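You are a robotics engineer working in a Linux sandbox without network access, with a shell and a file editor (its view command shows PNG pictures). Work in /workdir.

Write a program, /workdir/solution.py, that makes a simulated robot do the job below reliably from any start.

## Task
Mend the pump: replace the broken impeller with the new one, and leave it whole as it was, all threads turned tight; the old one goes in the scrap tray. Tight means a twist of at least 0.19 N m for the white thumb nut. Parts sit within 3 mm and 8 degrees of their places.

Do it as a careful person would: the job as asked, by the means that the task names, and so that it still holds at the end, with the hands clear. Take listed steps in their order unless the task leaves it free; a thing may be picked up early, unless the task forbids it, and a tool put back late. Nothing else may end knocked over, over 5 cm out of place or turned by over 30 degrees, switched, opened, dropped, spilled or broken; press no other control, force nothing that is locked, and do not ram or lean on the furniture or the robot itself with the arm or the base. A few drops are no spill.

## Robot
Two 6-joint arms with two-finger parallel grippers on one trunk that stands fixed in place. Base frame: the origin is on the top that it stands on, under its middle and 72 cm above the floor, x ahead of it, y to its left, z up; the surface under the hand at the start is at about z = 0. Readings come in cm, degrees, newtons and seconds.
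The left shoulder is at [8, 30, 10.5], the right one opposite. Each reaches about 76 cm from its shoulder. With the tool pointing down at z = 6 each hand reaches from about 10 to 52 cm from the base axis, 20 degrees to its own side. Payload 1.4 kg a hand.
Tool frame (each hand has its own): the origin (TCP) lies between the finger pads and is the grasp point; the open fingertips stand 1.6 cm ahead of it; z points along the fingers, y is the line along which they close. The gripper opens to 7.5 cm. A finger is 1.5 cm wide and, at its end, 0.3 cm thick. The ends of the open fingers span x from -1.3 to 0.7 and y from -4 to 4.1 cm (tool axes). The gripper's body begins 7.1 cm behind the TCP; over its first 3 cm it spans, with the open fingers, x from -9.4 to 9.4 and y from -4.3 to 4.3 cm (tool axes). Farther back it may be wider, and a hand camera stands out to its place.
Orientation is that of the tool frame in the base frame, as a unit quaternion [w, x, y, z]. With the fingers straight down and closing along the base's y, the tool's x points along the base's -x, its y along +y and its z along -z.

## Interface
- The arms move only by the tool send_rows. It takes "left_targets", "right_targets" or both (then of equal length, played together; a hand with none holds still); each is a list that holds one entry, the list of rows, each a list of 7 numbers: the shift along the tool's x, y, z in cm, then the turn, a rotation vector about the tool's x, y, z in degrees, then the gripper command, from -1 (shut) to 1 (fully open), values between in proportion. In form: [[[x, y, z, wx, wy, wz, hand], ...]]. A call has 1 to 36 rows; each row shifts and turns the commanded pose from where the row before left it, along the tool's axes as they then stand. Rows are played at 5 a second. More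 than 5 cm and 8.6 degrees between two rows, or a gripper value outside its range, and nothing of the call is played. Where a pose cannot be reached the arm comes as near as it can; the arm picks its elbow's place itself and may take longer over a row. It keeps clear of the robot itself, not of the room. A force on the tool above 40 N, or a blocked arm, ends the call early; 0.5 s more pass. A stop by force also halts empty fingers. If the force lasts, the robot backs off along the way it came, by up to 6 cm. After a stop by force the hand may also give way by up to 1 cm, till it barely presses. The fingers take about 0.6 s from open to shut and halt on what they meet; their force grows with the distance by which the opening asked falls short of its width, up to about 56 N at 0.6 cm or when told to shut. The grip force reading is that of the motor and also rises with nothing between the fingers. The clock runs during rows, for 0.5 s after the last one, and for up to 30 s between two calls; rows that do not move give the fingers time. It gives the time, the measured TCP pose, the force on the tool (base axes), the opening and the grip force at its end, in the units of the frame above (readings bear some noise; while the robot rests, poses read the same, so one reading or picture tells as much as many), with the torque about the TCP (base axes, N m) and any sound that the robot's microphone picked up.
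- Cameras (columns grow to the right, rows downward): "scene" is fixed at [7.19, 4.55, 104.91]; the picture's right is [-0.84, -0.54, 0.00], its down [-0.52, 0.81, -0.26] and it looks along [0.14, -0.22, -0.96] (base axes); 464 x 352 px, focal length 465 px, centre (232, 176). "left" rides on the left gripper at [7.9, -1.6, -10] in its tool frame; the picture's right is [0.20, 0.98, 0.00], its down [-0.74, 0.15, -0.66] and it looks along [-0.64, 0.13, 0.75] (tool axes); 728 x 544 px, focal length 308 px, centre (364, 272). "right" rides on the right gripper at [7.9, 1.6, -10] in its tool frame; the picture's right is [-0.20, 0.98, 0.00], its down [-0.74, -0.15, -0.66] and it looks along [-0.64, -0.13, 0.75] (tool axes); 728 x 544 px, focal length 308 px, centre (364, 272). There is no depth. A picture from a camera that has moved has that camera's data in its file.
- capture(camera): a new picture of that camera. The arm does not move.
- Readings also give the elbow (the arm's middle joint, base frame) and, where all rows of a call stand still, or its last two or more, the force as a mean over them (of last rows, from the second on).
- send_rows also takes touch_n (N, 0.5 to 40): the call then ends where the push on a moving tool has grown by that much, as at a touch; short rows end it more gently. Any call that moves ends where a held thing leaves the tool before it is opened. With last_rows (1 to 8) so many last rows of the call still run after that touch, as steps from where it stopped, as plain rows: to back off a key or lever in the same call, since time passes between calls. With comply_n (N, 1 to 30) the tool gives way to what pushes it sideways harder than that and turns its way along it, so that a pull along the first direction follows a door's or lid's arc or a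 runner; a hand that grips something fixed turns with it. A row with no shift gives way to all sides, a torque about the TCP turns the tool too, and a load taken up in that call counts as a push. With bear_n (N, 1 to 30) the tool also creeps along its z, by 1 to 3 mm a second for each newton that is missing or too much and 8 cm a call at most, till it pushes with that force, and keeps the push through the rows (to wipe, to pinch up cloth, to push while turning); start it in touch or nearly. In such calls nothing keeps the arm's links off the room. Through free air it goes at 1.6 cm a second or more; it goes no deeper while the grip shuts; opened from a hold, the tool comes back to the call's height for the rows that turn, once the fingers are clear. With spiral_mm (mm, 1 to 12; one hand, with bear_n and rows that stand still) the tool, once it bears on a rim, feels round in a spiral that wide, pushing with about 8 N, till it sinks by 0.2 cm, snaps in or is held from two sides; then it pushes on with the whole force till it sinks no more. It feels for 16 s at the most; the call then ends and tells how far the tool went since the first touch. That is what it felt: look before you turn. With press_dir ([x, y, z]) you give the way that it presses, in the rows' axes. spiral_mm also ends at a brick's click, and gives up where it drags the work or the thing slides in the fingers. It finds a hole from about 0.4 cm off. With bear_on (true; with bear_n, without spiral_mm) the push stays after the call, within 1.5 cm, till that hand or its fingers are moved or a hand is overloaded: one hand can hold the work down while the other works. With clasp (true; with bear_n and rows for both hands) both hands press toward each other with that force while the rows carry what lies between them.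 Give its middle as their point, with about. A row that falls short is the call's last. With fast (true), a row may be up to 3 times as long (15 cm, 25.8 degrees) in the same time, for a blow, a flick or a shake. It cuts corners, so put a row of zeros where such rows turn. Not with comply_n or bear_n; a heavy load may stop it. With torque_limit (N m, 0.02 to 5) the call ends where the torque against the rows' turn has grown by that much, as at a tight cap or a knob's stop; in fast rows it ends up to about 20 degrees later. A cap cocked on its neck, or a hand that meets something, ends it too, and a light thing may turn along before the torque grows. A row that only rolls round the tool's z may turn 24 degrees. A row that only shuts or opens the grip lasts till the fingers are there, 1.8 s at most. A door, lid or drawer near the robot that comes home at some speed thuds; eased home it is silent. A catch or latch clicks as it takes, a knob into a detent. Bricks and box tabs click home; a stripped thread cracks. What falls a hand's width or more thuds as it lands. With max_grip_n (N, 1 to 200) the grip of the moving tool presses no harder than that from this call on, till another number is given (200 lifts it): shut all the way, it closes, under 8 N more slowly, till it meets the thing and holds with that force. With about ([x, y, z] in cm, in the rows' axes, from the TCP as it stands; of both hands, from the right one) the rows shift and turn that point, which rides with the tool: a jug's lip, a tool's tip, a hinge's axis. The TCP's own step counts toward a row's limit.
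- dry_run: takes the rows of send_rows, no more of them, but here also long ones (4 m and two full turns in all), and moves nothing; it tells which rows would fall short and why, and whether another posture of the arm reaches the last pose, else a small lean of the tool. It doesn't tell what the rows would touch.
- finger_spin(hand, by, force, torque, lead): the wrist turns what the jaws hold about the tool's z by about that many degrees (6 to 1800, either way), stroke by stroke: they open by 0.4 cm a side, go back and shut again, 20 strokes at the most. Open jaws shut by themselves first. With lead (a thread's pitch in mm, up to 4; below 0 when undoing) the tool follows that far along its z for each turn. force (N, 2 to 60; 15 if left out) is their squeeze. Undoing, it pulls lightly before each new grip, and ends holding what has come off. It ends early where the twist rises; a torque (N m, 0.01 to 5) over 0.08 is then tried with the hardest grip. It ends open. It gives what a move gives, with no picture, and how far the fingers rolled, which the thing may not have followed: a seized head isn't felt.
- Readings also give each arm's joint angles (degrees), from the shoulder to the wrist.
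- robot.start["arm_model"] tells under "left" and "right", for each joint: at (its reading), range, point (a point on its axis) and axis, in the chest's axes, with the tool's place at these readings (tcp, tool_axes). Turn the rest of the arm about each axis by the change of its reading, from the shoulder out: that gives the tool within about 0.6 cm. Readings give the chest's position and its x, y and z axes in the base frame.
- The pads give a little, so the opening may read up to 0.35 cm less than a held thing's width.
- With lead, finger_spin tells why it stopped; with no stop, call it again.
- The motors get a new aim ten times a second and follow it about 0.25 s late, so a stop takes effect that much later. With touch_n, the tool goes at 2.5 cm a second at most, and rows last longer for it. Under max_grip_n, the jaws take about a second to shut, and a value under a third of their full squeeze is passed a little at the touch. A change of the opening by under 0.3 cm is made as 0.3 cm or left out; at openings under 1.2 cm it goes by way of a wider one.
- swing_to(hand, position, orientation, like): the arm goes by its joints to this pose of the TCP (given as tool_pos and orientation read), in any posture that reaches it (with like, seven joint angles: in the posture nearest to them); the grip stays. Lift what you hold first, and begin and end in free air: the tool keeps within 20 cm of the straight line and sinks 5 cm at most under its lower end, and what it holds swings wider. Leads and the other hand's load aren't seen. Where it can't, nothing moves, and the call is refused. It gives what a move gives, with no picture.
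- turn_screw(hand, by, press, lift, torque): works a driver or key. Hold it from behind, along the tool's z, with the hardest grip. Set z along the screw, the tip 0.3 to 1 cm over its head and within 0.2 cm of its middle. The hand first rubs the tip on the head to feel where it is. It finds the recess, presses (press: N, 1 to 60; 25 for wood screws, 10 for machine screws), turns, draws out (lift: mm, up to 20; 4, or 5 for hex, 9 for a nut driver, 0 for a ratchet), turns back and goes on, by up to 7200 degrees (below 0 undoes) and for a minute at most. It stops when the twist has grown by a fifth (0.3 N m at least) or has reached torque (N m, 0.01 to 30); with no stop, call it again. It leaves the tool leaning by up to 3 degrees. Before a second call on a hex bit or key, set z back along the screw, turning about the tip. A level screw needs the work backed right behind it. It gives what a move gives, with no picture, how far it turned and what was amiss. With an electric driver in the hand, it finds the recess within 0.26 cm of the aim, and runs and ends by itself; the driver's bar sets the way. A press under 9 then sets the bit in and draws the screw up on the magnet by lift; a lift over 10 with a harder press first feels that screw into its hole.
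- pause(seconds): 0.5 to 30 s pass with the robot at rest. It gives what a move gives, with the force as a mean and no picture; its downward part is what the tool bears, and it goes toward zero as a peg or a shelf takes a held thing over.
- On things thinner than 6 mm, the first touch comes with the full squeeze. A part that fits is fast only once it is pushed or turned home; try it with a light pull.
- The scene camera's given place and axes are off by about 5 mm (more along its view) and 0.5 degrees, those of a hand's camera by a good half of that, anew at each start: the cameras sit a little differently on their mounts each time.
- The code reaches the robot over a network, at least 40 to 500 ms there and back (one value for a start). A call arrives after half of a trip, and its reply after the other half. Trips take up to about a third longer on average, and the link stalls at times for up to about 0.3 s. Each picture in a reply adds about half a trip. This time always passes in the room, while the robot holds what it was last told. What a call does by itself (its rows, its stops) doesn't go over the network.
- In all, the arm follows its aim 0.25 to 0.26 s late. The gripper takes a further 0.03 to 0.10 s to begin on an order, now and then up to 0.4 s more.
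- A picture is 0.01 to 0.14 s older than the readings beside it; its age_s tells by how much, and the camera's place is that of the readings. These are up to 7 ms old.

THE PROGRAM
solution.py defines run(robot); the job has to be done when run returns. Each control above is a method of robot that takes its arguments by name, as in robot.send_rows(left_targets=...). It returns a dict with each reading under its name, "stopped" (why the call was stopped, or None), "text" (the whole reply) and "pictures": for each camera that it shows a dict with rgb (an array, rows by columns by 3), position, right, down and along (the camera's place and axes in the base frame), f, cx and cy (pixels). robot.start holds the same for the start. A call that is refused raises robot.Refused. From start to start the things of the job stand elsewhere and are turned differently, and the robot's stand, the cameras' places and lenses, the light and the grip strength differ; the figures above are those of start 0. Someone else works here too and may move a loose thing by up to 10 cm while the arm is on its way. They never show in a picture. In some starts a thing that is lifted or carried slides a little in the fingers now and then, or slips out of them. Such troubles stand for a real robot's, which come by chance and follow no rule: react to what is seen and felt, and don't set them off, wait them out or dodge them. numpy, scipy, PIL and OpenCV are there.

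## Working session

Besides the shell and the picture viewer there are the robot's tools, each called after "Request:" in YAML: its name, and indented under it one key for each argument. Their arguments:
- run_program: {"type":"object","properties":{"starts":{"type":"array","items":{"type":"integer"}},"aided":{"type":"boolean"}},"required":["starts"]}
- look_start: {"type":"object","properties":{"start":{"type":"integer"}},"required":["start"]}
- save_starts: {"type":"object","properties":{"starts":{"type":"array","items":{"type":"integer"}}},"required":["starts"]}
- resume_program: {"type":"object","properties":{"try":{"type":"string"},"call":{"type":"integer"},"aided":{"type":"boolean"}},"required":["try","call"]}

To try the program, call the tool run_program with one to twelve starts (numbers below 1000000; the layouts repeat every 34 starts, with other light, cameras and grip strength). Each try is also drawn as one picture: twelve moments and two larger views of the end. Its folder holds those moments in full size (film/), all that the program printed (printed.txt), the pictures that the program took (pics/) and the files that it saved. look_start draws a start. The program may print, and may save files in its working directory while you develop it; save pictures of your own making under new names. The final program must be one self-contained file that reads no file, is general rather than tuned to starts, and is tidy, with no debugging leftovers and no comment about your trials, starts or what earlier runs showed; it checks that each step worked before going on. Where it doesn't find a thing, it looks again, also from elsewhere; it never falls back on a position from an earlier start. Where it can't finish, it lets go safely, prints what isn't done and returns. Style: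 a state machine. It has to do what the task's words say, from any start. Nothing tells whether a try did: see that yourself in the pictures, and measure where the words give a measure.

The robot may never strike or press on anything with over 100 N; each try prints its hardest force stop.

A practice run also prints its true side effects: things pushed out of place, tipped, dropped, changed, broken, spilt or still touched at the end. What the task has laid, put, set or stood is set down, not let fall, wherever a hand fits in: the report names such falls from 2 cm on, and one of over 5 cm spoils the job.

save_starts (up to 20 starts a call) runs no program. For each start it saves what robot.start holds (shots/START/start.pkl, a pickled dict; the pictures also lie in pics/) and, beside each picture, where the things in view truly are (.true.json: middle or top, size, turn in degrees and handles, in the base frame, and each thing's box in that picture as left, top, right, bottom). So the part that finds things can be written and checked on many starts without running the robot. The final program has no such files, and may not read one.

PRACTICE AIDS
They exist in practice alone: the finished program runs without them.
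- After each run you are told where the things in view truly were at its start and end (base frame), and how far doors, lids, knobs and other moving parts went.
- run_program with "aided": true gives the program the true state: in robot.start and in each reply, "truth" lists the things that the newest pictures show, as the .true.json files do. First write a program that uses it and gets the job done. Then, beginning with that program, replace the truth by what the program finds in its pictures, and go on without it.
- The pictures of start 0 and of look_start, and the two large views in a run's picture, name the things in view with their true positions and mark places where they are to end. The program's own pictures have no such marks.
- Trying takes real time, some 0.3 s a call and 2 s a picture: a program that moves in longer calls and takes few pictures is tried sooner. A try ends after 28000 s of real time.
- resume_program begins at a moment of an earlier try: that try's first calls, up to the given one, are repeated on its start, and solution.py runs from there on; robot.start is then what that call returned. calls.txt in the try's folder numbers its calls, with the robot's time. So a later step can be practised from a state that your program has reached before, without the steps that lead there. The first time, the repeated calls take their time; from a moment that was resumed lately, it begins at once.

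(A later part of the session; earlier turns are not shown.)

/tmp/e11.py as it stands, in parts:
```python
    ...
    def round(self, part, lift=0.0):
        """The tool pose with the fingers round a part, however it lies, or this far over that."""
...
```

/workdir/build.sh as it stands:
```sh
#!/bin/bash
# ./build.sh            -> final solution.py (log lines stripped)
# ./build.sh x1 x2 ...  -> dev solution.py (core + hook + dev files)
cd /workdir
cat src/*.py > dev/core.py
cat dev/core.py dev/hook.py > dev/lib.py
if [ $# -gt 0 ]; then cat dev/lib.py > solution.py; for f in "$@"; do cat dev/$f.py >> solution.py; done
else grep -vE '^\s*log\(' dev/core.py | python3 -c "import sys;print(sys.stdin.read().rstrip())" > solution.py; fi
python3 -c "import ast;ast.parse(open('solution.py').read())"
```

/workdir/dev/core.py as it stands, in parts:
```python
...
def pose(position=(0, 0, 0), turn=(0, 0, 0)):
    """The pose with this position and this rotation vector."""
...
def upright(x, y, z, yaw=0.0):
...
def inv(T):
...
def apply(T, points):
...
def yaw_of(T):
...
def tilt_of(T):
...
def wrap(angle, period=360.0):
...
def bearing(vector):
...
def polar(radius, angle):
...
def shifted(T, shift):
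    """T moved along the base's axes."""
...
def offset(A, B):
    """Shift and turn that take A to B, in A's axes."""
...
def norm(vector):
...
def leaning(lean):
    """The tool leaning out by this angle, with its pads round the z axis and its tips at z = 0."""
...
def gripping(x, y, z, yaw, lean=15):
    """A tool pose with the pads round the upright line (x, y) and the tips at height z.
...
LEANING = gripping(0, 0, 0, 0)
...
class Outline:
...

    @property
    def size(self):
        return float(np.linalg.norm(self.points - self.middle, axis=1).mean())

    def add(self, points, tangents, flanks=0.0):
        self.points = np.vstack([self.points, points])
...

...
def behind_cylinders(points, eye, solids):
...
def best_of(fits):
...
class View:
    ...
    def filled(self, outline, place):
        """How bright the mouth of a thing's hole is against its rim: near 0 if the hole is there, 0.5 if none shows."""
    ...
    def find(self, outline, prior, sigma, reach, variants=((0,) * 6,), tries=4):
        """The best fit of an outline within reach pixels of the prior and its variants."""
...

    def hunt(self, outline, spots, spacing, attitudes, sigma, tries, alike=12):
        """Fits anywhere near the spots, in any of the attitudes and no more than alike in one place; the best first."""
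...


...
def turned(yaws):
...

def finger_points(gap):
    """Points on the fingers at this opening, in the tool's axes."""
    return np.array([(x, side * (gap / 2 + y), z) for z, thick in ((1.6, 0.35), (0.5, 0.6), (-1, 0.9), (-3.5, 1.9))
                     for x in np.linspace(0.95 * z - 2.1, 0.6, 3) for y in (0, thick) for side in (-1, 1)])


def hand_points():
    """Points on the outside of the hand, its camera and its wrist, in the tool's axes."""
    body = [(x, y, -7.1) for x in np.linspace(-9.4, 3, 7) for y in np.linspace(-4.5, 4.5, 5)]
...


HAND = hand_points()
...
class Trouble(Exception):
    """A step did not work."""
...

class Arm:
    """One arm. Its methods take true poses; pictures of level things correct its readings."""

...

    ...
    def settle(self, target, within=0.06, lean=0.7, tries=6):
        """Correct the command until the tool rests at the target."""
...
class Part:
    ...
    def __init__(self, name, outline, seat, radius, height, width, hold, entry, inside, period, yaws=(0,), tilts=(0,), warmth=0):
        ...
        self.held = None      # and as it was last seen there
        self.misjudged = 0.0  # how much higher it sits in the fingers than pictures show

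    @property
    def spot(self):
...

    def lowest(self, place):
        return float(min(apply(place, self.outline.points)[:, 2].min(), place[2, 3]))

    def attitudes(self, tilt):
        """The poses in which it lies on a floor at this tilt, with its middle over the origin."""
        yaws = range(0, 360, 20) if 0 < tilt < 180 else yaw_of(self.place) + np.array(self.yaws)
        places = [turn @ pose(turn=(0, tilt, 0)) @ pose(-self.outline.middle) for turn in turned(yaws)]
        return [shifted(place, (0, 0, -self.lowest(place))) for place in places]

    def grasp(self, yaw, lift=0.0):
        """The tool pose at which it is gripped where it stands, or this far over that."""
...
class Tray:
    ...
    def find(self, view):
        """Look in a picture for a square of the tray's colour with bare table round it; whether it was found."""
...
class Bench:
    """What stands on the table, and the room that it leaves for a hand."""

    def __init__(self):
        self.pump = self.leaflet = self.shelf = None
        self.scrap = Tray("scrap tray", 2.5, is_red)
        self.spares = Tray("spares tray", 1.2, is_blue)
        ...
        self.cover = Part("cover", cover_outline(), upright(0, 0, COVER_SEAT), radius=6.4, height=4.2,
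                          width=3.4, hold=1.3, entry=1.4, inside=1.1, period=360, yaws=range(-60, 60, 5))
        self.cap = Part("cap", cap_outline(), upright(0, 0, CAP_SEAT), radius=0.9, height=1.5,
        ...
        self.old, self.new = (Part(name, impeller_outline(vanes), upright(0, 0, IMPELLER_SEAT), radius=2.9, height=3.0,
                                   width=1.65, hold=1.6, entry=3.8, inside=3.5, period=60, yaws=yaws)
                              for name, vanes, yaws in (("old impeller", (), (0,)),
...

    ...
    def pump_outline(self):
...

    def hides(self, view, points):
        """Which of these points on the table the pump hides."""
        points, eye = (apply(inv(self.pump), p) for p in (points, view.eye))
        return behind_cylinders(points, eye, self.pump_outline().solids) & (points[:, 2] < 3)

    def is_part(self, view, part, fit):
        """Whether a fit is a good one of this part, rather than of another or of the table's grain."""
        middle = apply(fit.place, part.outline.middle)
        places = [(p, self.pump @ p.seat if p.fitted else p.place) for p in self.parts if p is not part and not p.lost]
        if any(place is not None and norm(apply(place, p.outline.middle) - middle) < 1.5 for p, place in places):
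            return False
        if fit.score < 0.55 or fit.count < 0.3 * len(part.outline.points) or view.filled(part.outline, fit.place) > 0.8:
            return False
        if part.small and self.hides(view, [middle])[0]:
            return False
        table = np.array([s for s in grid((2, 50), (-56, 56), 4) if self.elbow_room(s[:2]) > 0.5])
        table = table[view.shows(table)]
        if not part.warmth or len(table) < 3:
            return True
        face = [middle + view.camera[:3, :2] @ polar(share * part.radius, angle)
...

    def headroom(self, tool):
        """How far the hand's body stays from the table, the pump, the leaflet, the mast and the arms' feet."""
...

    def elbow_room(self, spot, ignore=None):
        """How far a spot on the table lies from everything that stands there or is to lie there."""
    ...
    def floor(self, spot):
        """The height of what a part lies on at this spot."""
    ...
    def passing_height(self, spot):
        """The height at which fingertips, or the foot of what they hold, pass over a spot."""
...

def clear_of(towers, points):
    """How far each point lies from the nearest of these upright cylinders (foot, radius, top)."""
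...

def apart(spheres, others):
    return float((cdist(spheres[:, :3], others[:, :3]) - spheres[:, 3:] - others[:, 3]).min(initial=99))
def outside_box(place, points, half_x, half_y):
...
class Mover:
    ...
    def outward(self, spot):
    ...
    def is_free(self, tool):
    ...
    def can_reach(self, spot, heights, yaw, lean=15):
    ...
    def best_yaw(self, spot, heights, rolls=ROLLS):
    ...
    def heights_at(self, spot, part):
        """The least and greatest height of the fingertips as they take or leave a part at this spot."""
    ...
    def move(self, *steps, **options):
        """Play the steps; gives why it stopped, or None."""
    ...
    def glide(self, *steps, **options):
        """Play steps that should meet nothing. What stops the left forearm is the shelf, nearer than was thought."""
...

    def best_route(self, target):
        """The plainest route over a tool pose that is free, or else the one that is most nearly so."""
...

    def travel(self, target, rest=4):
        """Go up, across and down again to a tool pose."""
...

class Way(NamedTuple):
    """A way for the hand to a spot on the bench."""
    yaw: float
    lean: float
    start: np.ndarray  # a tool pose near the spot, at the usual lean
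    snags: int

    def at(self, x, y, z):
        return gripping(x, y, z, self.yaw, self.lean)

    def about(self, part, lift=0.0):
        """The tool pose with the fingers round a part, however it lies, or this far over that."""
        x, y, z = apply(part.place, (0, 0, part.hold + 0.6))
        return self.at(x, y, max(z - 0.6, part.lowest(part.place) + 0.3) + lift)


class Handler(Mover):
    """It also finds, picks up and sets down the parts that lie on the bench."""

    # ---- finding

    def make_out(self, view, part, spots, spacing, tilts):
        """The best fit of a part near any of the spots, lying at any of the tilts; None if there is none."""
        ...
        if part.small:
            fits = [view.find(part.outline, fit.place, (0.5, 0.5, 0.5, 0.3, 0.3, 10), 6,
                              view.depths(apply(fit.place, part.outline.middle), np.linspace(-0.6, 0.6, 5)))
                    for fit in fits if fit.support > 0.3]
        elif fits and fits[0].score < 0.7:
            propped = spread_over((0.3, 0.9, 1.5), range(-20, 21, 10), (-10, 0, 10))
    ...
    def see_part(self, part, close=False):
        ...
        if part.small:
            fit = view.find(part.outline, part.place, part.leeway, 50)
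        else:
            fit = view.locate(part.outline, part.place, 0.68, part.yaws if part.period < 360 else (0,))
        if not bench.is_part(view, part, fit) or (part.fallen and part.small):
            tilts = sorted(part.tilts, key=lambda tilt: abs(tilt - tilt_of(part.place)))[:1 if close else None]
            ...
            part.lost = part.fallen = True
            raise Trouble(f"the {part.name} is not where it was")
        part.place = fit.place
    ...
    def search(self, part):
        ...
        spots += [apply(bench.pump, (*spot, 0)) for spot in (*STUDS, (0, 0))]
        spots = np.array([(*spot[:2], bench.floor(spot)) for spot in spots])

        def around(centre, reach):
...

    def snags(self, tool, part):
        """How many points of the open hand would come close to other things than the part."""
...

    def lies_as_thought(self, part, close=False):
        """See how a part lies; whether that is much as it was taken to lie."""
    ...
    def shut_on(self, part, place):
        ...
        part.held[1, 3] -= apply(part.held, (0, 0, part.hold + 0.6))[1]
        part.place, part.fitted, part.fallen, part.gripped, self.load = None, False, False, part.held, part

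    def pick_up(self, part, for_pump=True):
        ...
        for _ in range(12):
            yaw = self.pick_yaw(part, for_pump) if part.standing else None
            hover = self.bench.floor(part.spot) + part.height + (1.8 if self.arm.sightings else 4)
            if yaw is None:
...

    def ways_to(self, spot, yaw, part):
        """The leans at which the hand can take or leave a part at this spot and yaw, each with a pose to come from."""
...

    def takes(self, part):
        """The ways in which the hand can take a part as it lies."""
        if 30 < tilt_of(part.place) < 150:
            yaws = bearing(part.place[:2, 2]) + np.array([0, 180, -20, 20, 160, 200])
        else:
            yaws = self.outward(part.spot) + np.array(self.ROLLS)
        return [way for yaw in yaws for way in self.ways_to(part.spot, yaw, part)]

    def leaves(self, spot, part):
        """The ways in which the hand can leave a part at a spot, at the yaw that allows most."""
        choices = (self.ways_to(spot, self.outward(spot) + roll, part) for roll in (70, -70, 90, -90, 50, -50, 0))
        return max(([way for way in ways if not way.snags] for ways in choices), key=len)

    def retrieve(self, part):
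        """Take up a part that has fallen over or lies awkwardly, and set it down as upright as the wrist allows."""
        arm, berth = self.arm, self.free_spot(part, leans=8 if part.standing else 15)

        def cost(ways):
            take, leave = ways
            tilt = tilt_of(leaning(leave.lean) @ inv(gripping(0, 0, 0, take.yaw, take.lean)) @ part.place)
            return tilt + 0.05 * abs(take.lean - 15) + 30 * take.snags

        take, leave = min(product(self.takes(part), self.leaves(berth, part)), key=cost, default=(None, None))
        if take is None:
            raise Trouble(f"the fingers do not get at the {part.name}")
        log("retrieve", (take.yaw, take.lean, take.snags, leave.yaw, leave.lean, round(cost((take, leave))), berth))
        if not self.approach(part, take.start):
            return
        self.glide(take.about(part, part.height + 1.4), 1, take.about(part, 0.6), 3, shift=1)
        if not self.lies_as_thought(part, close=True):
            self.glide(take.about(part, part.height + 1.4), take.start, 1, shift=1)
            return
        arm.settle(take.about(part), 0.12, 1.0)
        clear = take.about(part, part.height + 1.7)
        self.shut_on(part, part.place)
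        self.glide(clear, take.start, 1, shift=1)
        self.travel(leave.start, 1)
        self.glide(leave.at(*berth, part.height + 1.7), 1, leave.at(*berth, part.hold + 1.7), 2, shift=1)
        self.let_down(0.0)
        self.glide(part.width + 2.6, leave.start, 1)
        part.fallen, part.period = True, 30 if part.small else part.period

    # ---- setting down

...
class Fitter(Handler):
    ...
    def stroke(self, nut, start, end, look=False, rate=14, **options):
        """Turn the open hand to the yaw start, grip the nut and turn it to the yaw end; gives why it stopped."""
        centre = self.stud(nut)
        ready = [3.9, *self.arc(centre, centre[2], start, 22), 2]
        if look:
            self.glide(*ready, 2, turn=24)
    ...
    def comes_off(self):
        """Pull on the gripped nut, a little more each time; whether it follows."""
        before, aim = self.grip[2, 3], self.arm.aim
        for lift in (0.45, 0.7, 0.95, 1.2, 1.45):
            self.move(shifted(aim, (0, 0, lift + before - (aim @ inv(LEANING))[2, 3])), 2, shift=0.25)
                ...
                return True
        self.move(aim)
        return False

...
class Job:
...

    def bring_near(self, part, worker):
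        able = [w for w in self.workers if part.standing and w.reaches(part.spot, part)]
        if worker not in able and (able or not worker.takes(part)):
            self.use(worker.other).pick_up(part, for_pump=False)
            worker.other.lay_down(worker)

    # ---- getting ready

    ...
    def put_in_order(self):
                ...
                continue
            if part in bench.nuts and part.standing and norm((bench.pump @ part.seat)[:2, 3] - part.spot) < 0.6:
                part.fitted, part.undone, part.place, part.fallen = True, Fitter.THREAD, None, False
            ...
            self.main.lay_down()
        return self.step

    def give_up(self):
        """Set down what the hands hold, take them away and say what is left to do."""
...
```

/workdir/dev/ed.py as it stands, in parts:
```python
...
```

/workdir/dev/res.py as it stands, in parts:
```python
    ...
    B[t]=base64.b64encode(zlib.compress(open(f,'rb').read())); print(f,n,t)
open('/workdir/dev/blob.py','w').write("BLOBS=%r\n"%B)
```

View /tmp/m.png

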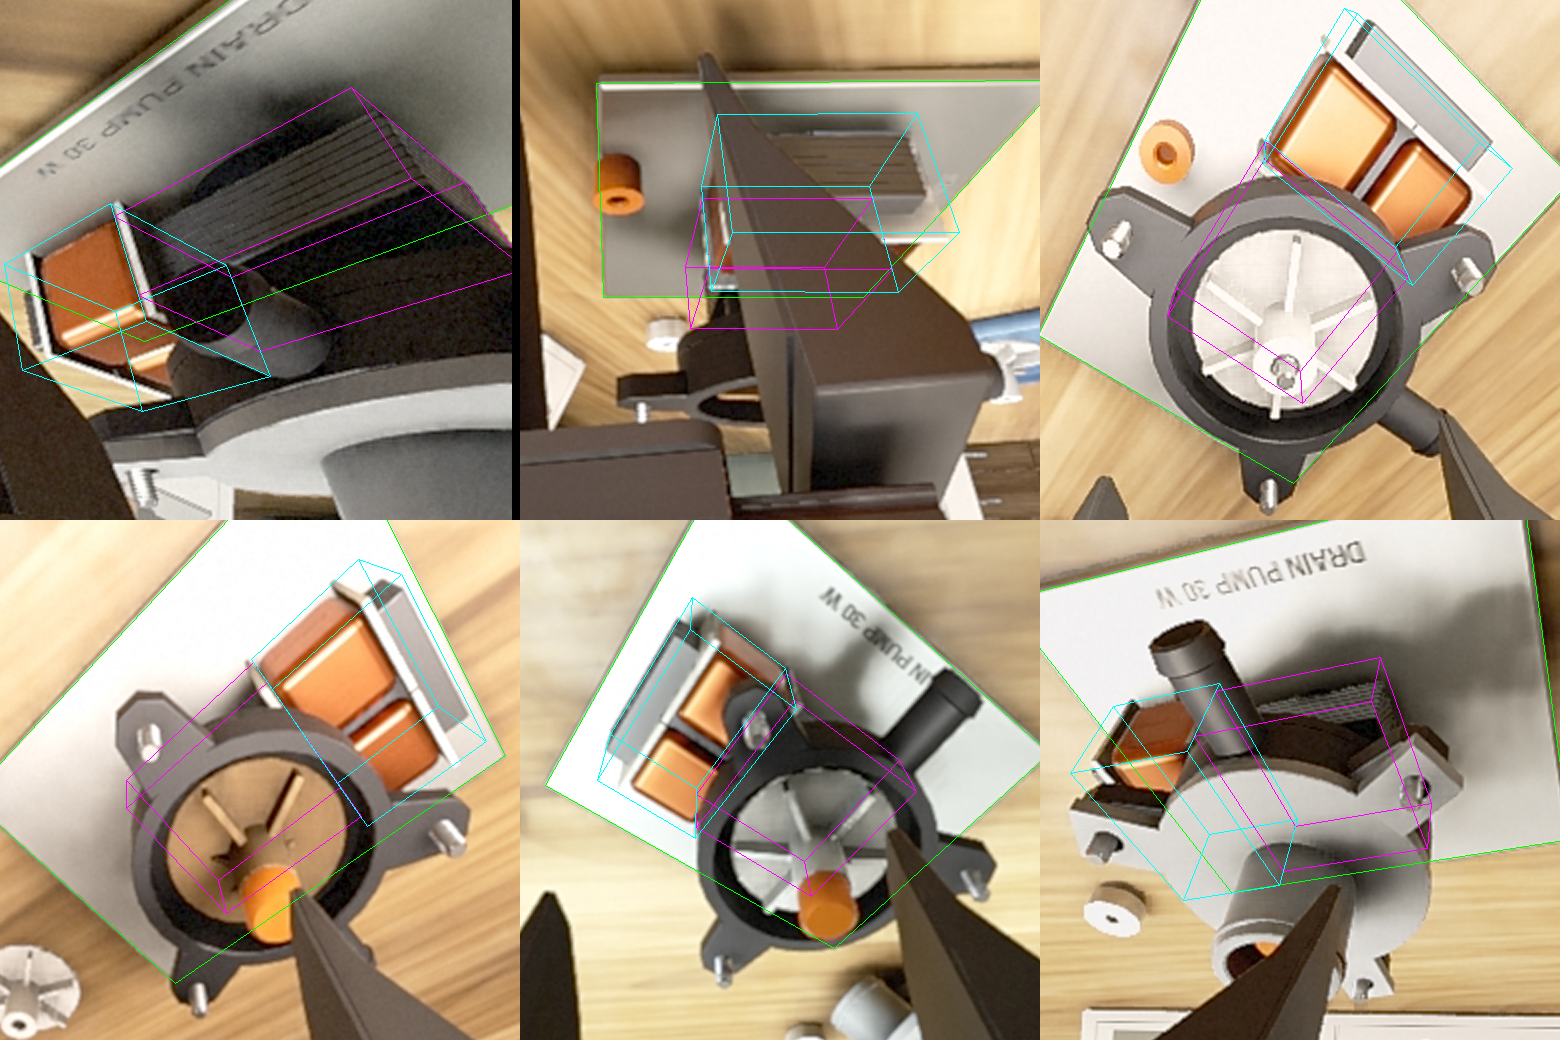

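```bash
cd /workdir && cat > /tmp/e1.py <<'EOF'
import sys; sys.path.insert(0,'/workdir/dev')
from ed import *

# ---- shapes
cut('c_shapes','def finger_points(gap):','def hand_points','''def finger_points(gap):
    """Points on the fingers at this opening, in the tool's axes."""
    layers = ((1.6, 0.35), (0.5, 0.6), (-0.7, 0.9), (-2, 1.3), (-3.5, 1.9), (-5.5, 2.4))
    return np.array([(x, side * (gap / 2 + y), z) for z, thick in layers
                     for x in np.linspace(max(0.95 * z - 2.1, -6), 0.6, 4) for y in (0, thick) for side in (-1, 1)])


''')

# ---- bench
sub('e_bench','''        self.misjudged = 0.0  # how much higher it sits in the fingers than pictures show
''','''        self.misjudged = 0.0  # how much higher it sits in the fingers than pictures show
        self.tried = []       # the ways in which the hand has failed to get it
''')
sub('e_bench','''    def lowest(self, place):''','''    @property
    def bulk(self):
        return [(0, 0, self.radius, 0, 1.0), (0, 0, self.width / 2, 0, self.height)]

    def lowest(self, place):''')
sub('e_bench','''        yaws = range(0, 360, 20) if 0 < tilt < 180 else yaw_of(self.place) + np.array(self.yaws)
        places = [turn @ pose(turn=(0, tilt, 0)) @ pose(-self.outline.middle) for turn in turned(yaws)]
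''','''        yaws = range(0, 360, 20) if 0 < tilt < 180 else yaw_of(self.place) + np.array(self.yaws)
        tipped = pose(turn=(0, tilt, 0)) @ upright(0, 0, 0, -30 if tilt else 0)  # between two lugs or vanes
        places = [turn @ tipped @ pose(-self.outline.middle) for turn in turned(yaws)]
''')
sub('e_bench','''                          width=3.4, hold=1.3, entry=1.4, inside=1.1, period=360, yaws=range(-60, 60, 5))''',
'''                          width=3.4, hold=1.3, entry=1.4, inside=1.1, period=360, yaws=range(-60, 60, 5), tilts=(0, 123))''')
sub('e_bench','''                                   width=1.65, hold=1.6, entry=3.8, inside=3.5, period=60, yaws=yaws)''',
'''                                   width=1.65, hold=1.6, entry=3.8, inside=3.5, period=60, yaws=yaws, tilts=(0, 131))''')
cut('e_bench','    def hides(self, view, points):','        table = np.array([s for s','''    def hides(self, view, points):
        """Which of these points near the table lie behind the pump or the leaflet."""
        behind = self.off_leaflet(points) < -0.5
        points, eye = (apply(inv(self.pump), p) for p in (points, view.eye))
        return behind | behind_cylinders(points, eye, self.pump_outline().solids) & (points[:, 2] < 4.5)

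    def is_part(self, view, part, fit):
        """Whether a fit is a good one of this part, rather than of another, of a drawing or of the table's grain."""
        middle = apply(fit.place, part.outline.middle)
        alike = [p for p in self.parts if p is not part and not p.lost and p.radius > part.radius - 1]
        places = [(p, self.pump @ p.seat if p.fitted else p.place) for p in alike]
        if any(place is not None and norm(apply(place, p.outline.middle) - middle) < 1.5 for p, place in places):
            return False
        if fit.score < 0.55 or fit.count < 0.3 * len(part.outline.points) or view.filled(part.outline, fit.place) > 0.8:
            return False
        aloft = part.lowest(fit.place) > 2.5 and norm(middle[:2] - self.pump[:2, 3]) > 7
        if aloft or self.hides(view, [middle])[0]:
            return False
''')
cut('e_bench','    def headroom(self, tool):','    def elbow_room','''    def off_leaflet(self, points):
        """How far each point lies in front of the leaflet, or beside it."""
        x, y, z = apply(inv(self.leaflet), points).T
        return np.maximum(0.47 * z - 0.88 * x, np.abs(y) - 21)

    def headroom(self, tool):
        """How far the hand's body stays from the table, the pump, the leaflet, the mast and the arms' feet."""
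        points = apply(tool, HAND)
        pump = [(*self.pump[:2, 3], radius, -99, top) for radius, top in ((2.0, 12.1), (6.8, 10), (8.8, 7.5), (999, 0))]
        return float(min(clear_of(pump + self.FIXTURES, points).min(), self.off_leaflet(points).min() - 0.5))

    def snags(self, points, gap):
        """How many of these points come nearer than gap to anything that stands on the table."""
        outlet = [(0, y, 1.1, 5.3, 7.6) for y in (-5, -6.4)]
        things = [(self.pump, self.pump_outline().solids + outlet), (np.eye(4), self.FIXTURES)]
        things += [(part.place, part.bulk) for part in self.parts if part.place is not None]
        gaps = [clear_of(solids, apply(inv(place), points)) for place, solids in things]
        for place, halves, top in ((self.pump, (8.4, 6.67), 0.75), (self.pump @ pose((2.2, 0, 0)), (5.2, 3), 5)):
            gaps.append(np.maximum(outside_box(place, points, *halves), points[:, 2] - top))  # base plate and motor
        for tray in (self.scrap, self.spares):
            gaps.append(np.maximum(np.abs(outside_box(tray.place, points, 6.8, 6.8)) - 0.5, points[:, 2] - tray.height))
        return int((np.min([*gaps, self.off_leaflet(points)], 0) < gap).sum())

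''')
sub('e_bench','''    """What stands on the table, and the room that it leaves for a hand."""

''','''    """What stands on the table, and the room that it leaves for a hand."""

    FIXTURES = [(0, 0, 2.2, 0, 100), (0, 0, 5, 0, 8), (6, -30, 7.5, 0, 14), (6, 30, 7.5, 0, 14)]  # the mast, the arms' feet

''')
cut('e_bench','def clear_of(towers, points):','def apart','''def clear_of(solids, points):
    """How far each point lies from the nearest of these upright cylinders (x, y, radius, low, high)."""
    x, y, z = points.T
    return np.min([np.max([np.hypot(x - a, y - b) - radius, low - z, z - high], 0)
                   for a, b, radius, low, high in solids], 0)


''')

# ---- mover
cut('f1_mover','    def best_route(self, target):','    def travel(','''    def route_end(self, tool):
        """Where a route (radius, bearing, roll, height) ends over a tool pose, or as near to that as the arm can be."""
        grip = tool @ inv(LEANING)
        radius, out = norm(grip[:2, 3] - self.arm.base), self.outward(grip[:3, 3])
        rolls = wrap(yaw_of(grip) - out) * np.linspace(1, 0, 7)
        for reach in np.linspace(radius, 30, 7):
            spot = self.arm.base + polar(reach, out)
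            yaw = self.best_yaw(spot, [self.bench.passing_height(spot) + self.hang], rolls)
            if yaw is not None:
                return np.array([reach, out, yaw - out, grip[2, 3]])
        return np.array([radius, out, rolls[0], grip[2, 3]])

    def best_route(self, target):
        """The plainest route over a tool pose that is free, or else the one that is most nearly so."""
        ends, routes = [self.route_end(self.arm.tool), self.route_end(target)], []
        for sway, lateness, pull in product((0, 20), (1, 0.5, 2), (0, 4, 8)):
            route = self.route(ends, pull, sway, lateness)
            routes.append((sum(not self.is_free(tool) for tool in route[1:-1]), route))
            if not routes[-1][0]:
                break
        return min(routes, key=lambda option: option[0])[1]

''')

# ---- handler
cut('f2_handler','class Way(NamedTuple):','class Handler','''class Way(NamedTuple):
    """How the hand stands as it takes or leaves a part."""
    yaw: float
    lean: float

    def at(self, x, y, z):
        return gripping(x, y, z, *self)

    def about(self, part, back=0.0):
        """The tool pose with the fingers round a part, however it lies, or drawn back this far from it."""
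        x, y, z = apply(part.place, (0, 0, (part.hold + part.height) / 2))
        return self.at(x, y, max(z - 0.6, part.lowest(part.place) + 0.3)) @ pose((0, 0, -back))


''')
sub('f2_handler','''    """It also finds, picks up and sets down the parts that lie on the bench."""

''','''    """It also finds, picks up and sets down the parts that lie on the bench."""

    LEANS = range(-38, 43, 5)

''')
sub('f2_handler','''            fits = [view.find(part.outline, fit.place, (0.5, 0.5, 0.5, 0.3, 0.3, 10), 6,
                              view.depths(apply(fit.place, part.outline.middle), np.linspace(-0.6, 0.6, 5)))
                    for fit in fits if fit.support > 0.3]
''','''            fits = [view.in_depth(part.outline, fit.place, 6) for fit in fits if fit.support > 0.3]
''')
sub('f2_handler','''            fit = view.find(part.outline, part.place, part.leeway, 50)
''','''            fit = view.find(part.outline, part.place, part.leeway, 50)
            if fit.score < 0.8:
                fit = best_of([fit, view.in_depth(part.outline, part.place, 30)])
''')
sub('f2_handler','''        if not bench.is_part(view, part, fit) or (part.fallen and part.small):''',
'''        if not bench.is_part(view, part, fit) or (part.fallen and part.small and not close):''')
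sub('b_vision','''    def hunt(self, outline''','''    def in_depth(self, outline, prior, reach):
        """Fit a small thing that may be nearer or farther than its prior pose."""
        depths = self.depths(apply(prior, outline.middle), np.linspace(-0.6, 0.6, 5))
        return self.find(outline, prior, (0.5, 0.5, 0.5, 0.3, 0.3, 10), reach, depths)

    def hunt(self, outline''')
sub('f2_handler','''        spots = np.array([(*spot[:2], bench.floor(spot)) for spot in spots])
''','''        spots = np.array([(*spot[:2], bench.floor(spot)) for spot in spots] + [apply(bench.pump @ part.seat, (0, 0, 0.3))])
''')
cut('f2_handler','    def snags(self, tool, part):','    def lies_as_thought','''    def snags(self, part, *tools):
        """How many points of the hand, opened for a part, would come close to anything at these poses."""
        return sum(self.bench.snags(np.vstack([apply(tool, points) for tool in tools]), gap)
                   for points, gap in ((finger_points(part.width + 2.6), 0.15), (HAND, 1.0)))

    def pick_yaw(self, part, for_pump=False):
        """The yaw to grip a part at from above, such that the hand can also bring it to its seat; None if there is none."""
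        spot, seat = part.spot, self.bench.pump @ part.seat
        low, high = self.heights_at(spot, part)
        options = []
        for roll in range(-100, 101, 10):
            yaw = self.outward(spot) + roll
            there = wrap(yaw + yaw_of(seat) - yaw_of(part.place) - self.outward(seat[:3, 3]), part.period)
            if part.standing and not self.snags(part, *(part.grasp(yaw, lift) for lift in (0.3, 2, 4, 6))):
                options.append((roll ** 2 + for_pump * there ** 2, yaw, self.outward(seat[:3, 3]) + there))
        at_seat = (seat[2, 3] + part.hold, self.bench.ceiling + part.hold) if for_pump and part.period == 360 else ()
        return next((yaw for _, yaw, there in sorted(options)
                     if self.can_reach(spot, (low, high), yaw) and self.can_reach(seat[:2, 3], at_seat, there)), None)

''')
sub('f2_handler','''        part.place, part.fitted, part.fallen, part.gripped, self.load = None, False, False, part.held, part
''','''        part.fitted = part.fallen = part.lost = False
        part.place, part.gripped, part.tried, self.load = None, part.held, [], part
''')
sub('f2_handler','''            yaw = self.pick_yaw(part, for_pump) if part.standing else None
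''','''            yaw = self.pick_yaw(part, for_pump)
''')
cut('f2_handler','    def ways_to(self, spot, yaw, part):','    # ---- setting down','''    def takes(self, part):
        """The ways in which the hand can take a part as it lies, each with how awkward it is."""
        if 30 < tilt_of(part.place) < 150:
            endwise = (90, 270) if abs(part.height - part.width) < 0.3 else ()
            yaws = bearing(part.place[:2, 2]) + np.array([0, 180, -20, 20, 160, 200, *endwise])
        else:
            yaws = self.outward(part.spot) + np.array(self.ROLLS)
        ways = {}
        for way in (Way(yaw, lean) for yaw in yaws for lean in self.LEANS):
            near, tool = way.about(part, 5), way.about(part)
            over = Way(way.yaw, (way.lean + 15) / 2).at(*near[:2, 3], near[2, 3] + 2)
            if self.is_free(tool) and self.is_free(near) and not self.snags(part, over, near):
                failures = sum(abs(wrap(way.yaw - yaw)) + abs(way.lean - lean) < 25 for yaw, lean in part.tried)
                ways[way] = self.snags(part, way.about(part, 2.5), shifted(tool, (0, 0, 0.3))) + 4 * failures
        return ways

    def effort(self, part):
        """How awkward it is for this arm to get a part; 0 if it can simply pick it up."""
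        return 0 if self.pick_yaw(part) is not None else 3 + min(self.takes(part).values(), default=999)

    def leaves(self, spot, part):
        """The ways in which the hand can leave a part at a spot, at the yaw that allows most."""
        def is_open(way):
            tools = [way.at(*spot, part.hold + lift) for lift in (0.2, part.height + 2)]
            return all(map(self.is_free, tools)) and not self.snags(part, *tools)

        yaws = self.outward(spot) + np.array([70, -70, 90, -90, 50, -50, 0])
        return max(([Way(yaw, lean) for lean in self.LEANS if is_open(Way(yaw, lean))] for yaw in yaws), key=len)

    def retrieve(self, part):
        """Take up a part that has fallen over or lies awkwardly, and set it down as upright as the wrist allows."""
        arm, berth, takes = self.arm, self.free_spot(part, leans=8 if part.standing else 15), self.takes(part)

        def cost(ways):
            take, leave = ways
            tilt = tilt_of(leaning(leave.lean) @ inv(take.at(0, 0, 0)) @ part.place)
            return tilt + 0.05 * abs(take.lean - 15) + 30 * takes[take]

        take, leave = min(product(takes, self.leaves(berth, part)), key=cost, default=(None, None))
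        if take is None:
            raise Trouble(f"the fingers do not get at the {part.name}")
        log("retrieve", (round(take.yaw), take.lean, takes[take], round(leave.yaw), leave.lean, round(cost((take, leave))), berth))
        with suppress(Lost):  # in the hand's shadow it may not show; then the fingers tell
            if not self.approach(part, take.about(part, 5)):
                return
        part.tried.append(take)
        near = take.about(part, 5)
        if not self.move(take.about(part), 2, shift=0.4, touch_n=7):
            arm.settle(take.about(part), 0.15, 1.5, 2)
        try:
            self.shut_on(part, part.place)
        finally:
            self.glide(*[part.width + 2.6] * (not self.load), shifted(arm.tool, (0, 0, 0.4)), near, 1, shift=1)
        foot = part.lowest(leave.at(*berth, 0) @ part.held)
        self.travel(leave.at(*berth, 2 - foot), 2)
        self.let_down(0.0)
        part.fallen, part.period = True, min(part.period, 30 if part.small else 120)

''')
sub('f2_handler','''            raise Trouble(f"the {part.name} is not where it was")''','''            raise Lost(f"the {part.name} is not where it was")''')
sub('d_arm','''class Arm:''','''class Lost(Trouble):
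    """A loose part is not where it was."""


class Arm:''')

# ---- fitter
sub('f3_fitter','''        """Turn the open hand to the yaw start, grip the nut and turn it to the yaw end; gives why it stopped."""
        centre = self.stud(nut)
        ready = [3.9, *self.arc(centre, centre[2], start, 22), 2]
''','''        """Grip the nut at the yaw start and turn it to the yaw end; gives why it stopped.

        The open hand swings back above the nut: lower down, the fingers' backs would catch the cover's spout.
        """
        centre, clear = self.stud(nut), (self.stud(nut)[2] + 1.4, self.yaw_about(self.stud(nut)))
        ready = [3.9, gripping(*centre[:2], *clear), *self.arc(centre, clear[0], start, 22, clear), gripping(*centre, start), 2]
''')
sub('f3_fitter','''        before, aim = self.grip[2, 3], self.arm.aim
''','''        before, aim, tool = self.grip[2, 3], self.arm.aim, self.arm.tool
''')
sub('f3_fitter','''        self.move(aim)
        return False''','''        self.move(shifted(aim, (0, 0, (tool - aim)[2, 3])))
        return False''')

# ---- job
cut('g_job','    def bring_near(self, part, worker):','    # ---- getting ready','''    def bring_near(self, part, worker):
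        effort = worker.effort(part)
        if effort and worker.other.effort(part) + 2 < effort:
            self.use(worker.other).pick_up(part, for_pump=False)
            worker.other.lay_down(worker)

''')
cut('g_job','''            if part in bench.nuts and part.standing and norm(''','''        return self.step

    def give_up''','''            *aside, rise = offset(bench.pump @ part.seat, part.place)[:3]
            if part.standing and norm(aside) < 0.7 and -0.7 < rise < part.entry + 0.2:
                part.fitted, part.undone, part.proud, part.place, part.fallen = True, Fitter.THREAD, max(rise, 0), None, False
                self.use(self.main).unscrew(part) if part in bench.nuts else self.use(self.main).take_out(part)
            else:
                self.fetch(part, self.main, for_pump=False)
            self.main.lay_down()
''')
EOF
python3 /tmp/e1.py && ./build.sh xa && grep -n "set_down\|ways_to\|\.snags(" src/*.py | cut -c1-140; cat dev/mock.py | head -70
```

```text
src/f2_handler.py:107:        return sum(self.bench.snags(np.vstack([apply(tool, points) for tool in tools]), gap)
src/f2_handler.py:118:            if part.standing and not self.snags(part, *(part.grasp(yaw, lift) for lift in (0.3, 2, 4, 6))):
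src/f2_handler.py:178:            if self.is_free(tool) and self.is_free(near) and not self.snags(part, over, near):
src/f2_handler.py:180:                ways[way] = self.snags(part, way.about(part, 2.5), shifted(tool, (0, 0, 0.3))) + 4 * failures
src/f2_handler.py:191:            return all(map(self.is_free, tools)) and not self.snags(part, *tools)
src/f2_handler.py:276:    def set_down(self, spot):
src/f2_handler.py:293:        self.set_down(spot)
src/g_job.py:149:                    worker.set_down(spot)
"""Offline control-flow check: perfect arm, perfect vision, crude contacts. usage: mock.py layouts..."""
import sys,os,io,time,traceback,contextlib
from t16 import *
import lib
lib.KEEP[0]=False; lib.checkpoint=lambda *a,**k:None
_log=[]; ROUTES=[]
def mlog(tag,x=None,*a):
    if isinstance(x,Exception) and not isinstance(x,Trouble): traceback.print_exc()
    if tag=='route': ROUTES.append((x[0],x[1])+((np.round(x[2]).tolist(),) if x[1] else ()))
    _log.append((tag,x.state.__name__ if type(x).__name__=='Job' else ''))
lib.log=mlog
class Mock:
    Refused=type("Refused",(Exception,),{})
    def __init__(s,i,tight=True):
        s.start=mk(i).start; s.r=dict(s.start); s.t=0; s.n=0; s.tight=tight; s.held=False; s.notes=[]; s.minapart=99; s.minshelf=99
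    def bind(s,job):
        s.job=job; s.W={w.arm.side:w for w in job.workers}; s.T={k:w.arm.read.copy() for k,w in s.W.items()}; s.J={k:w.arm.joints.copy() for k,w in s.W.items()}
    def capture(s,camera):
        p=dict(s.start['pictures'][camera]); s.t+=0.6; s.n+=1
        if camera!='scene':
            C=s.T[camera]@s.W[camera].arm.given_mount; p.update(position=C[:3,3],right=C[:3,0],down=C[:3,1],along=C[:3,2])
        return dict(s.r,pictures={camera:p})
    def send_rows(s,**k):
        side='left' if 'left_targets' in k else 'right'; rows=k[side+'_targets'][0]; w=s.W[side]; a=w.arm; b=s.job.bench; T=s.T[side]; s.n+=1
        assert 1<=len(rows)<=36; m=3 if k.get('fast') else 1; stop=None; r={x:v for x,v in s.r.items() if 'out of reach' not in x}; gap=r[side+'_finger_gap']
        tq=0; F=np.zeros(3)
        for row in rows:
            if norm(row[:3])>5*m or norm(row[3:6])>8.6*m: raise s.Refused('row too long')
            N=T@pose(row[:3],row[3:6]); j=a.solve(N); s.t+=0.2
            if j is None or np.minimum(j-a.limits[:,0],a.limits[:,1]-j).min()<0: r['out of reach']=1; s.notes.append(f'OOR {s.job.state.__name__} {side} {f6(N)} {j}'); break
            up=(N-T)[2,3]; P=w.load
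            if P and k.get('touch_n') and up<0 and P.lowest(N@P.held)<b.floor((N@P.held)[:2,3]): stop='touch'; break
            T=N; s.J[side]=j; o=s.W['left' if side=='right' else 'right']
            if b.shelf is not None and not w.arm.chain(j)[0][2,2]>-0.6: 
                sr=b.shelf_room(a.body(j))
                if sr<s.minshelf: s.minshelf=sr; s.where=[f.name for f in traceback.extract_stack()[-7:-3]]+[f6(T),int(np.argmin(np.linalg.norm(np.maximum(b.shelf-a.body(j)[:,:3],0),axis=1)-a.body(j)[:,3]))]
            s.minapart=min(s.minapart,apart(a.body(j),o.arm.body(s.J[o.arm.side])))
            want=(row[6]+1)*3.75
            near=[p for p in b.parts if p is P or (p.fitted or p.place is not None) and norm(apply(b.pump@p.seat if p.fitted else p.place,(0,0,p.hold))-(T@inv(LEANING))[:3,3])<1.2] if b.pump is not None else []
            gap=max([want]+[p.width for p in near])
            for nut in b.nuts:
                if nut in near and nut.fitted and gap<2.5:
                    nut._u=getattr(nut,'_u',0)-row[5]*(-1)*(-1) if False else getattr(nut,'_u',0)+turn_of(T@inv(T@inv(pose(row[:3],row[3:6]))))[2]
                    tq=0.07+0.0135*max(-nut._u,0)
                    if k.get('torque_limit') and tq>k['torque_limit']: stop='torque'; nut._u=0
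            if stop: break
        if k.get('bear_n'):
            if w.load:
                P=w.load; h=(T@P.held)[2,3]-P.seat[2,3]-b.pump[2,3]-(0.6 if P in b.nuts else 0); T=shifted(T,(0,0,-h)); P._u=2160-120
            s.J[side]=a.solve(T)
        s.T[side]=T
        if k.get('bear_n'): s.T[side]=shifted(T,(0,0,-k['bear_n']/26))
        if w.load is b.cap and s.tight:
            lift=(T@b.cap.held)[2,3]-9.5
            if s.held and lift*26>24: s.tight=False
            else: F[2]=-min(26*lift,19.5+s.held*9); T=shifted(T,(0,0,F[2]/26))
        if w.folded and b.pump is not None:
            tip=apply(T,(0,0,1.6)); depth=RIM-tip[2] if norm(tip[:2]-b.pump[:2,3])<9 else 0
            if depth>0: F[2]=3.5*depth; T=shifted(T,(0,0,depth))
            s.held=F[2]>10
        r['heard']='snap' if k.get('bear_n',0)>20 else ''
        r[side+'_force']=F; q=Rotation.from_matrix(T[:3,:3]).as_quat(); ja=np.zeros(7); ja[list(a.JOINTS)]=s.J[side]; s.t+=0.8
        r.update({side+'_tool_pos':T[:3,3],side+'_orientation':[q[3],*q[:3]],side+'_joint angles':ja,side+'_finger_gap':gap,side+'_wrist_torque':[0,0,tq],'stopped':stop,'clock':s.t,'text':''})
        s.r=r; return r
good=lambda place:Fit(place,100,.9,.9)
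View.find=lambda s,o,prior,*a,**k:good(prior)
View.locate=lambda s,o,prior,*a,**k:good(prior)
Bench.is_part=lambda *a:True
def comes_off(s):
    n=min(s.bench.nuts,key=lambda n:norm(s.stud(n)-s.grip[:3,3])); return getattr(n,'_u',0)>=2160
```

```bash
cd /workdir && wc -l src/* && cat build.sh
```

```text
   118 src/a_geometry.py
   342 src/b_vision.py
    97 src/c_shapes.py
   240 src/d_arm.py
   273 src/e_bench.py
   263 src/f1_mover.py
   295 src/f2_handler.py
   429 src/f3_fitter.py
   257 src/g_job.py
  2314 total
#!/bin/bash
# ./build.sh            -> final solution.py (log lines stripped)
# ./build.sh x1 x2 ...  -> dev solution.py (core + hook + dev files)
cd /workdir
cat src/*.py > dev/core.py
cat dev/core.py dev/hook.py > dev/lib.py
if [ $# -gt 0 ]; then cat dev/lib.py > solution.py; for f in "$@"; do cat dev/$f.py >> solution.py; done
else grep -vE '^\s*log\(' dev/core.py | python3 -c "import sys;print(sys.stdin.read().rstrip())" > solution.py; fi
python3 -c "import ast;ast.parse(open('solution.py').read())"
```

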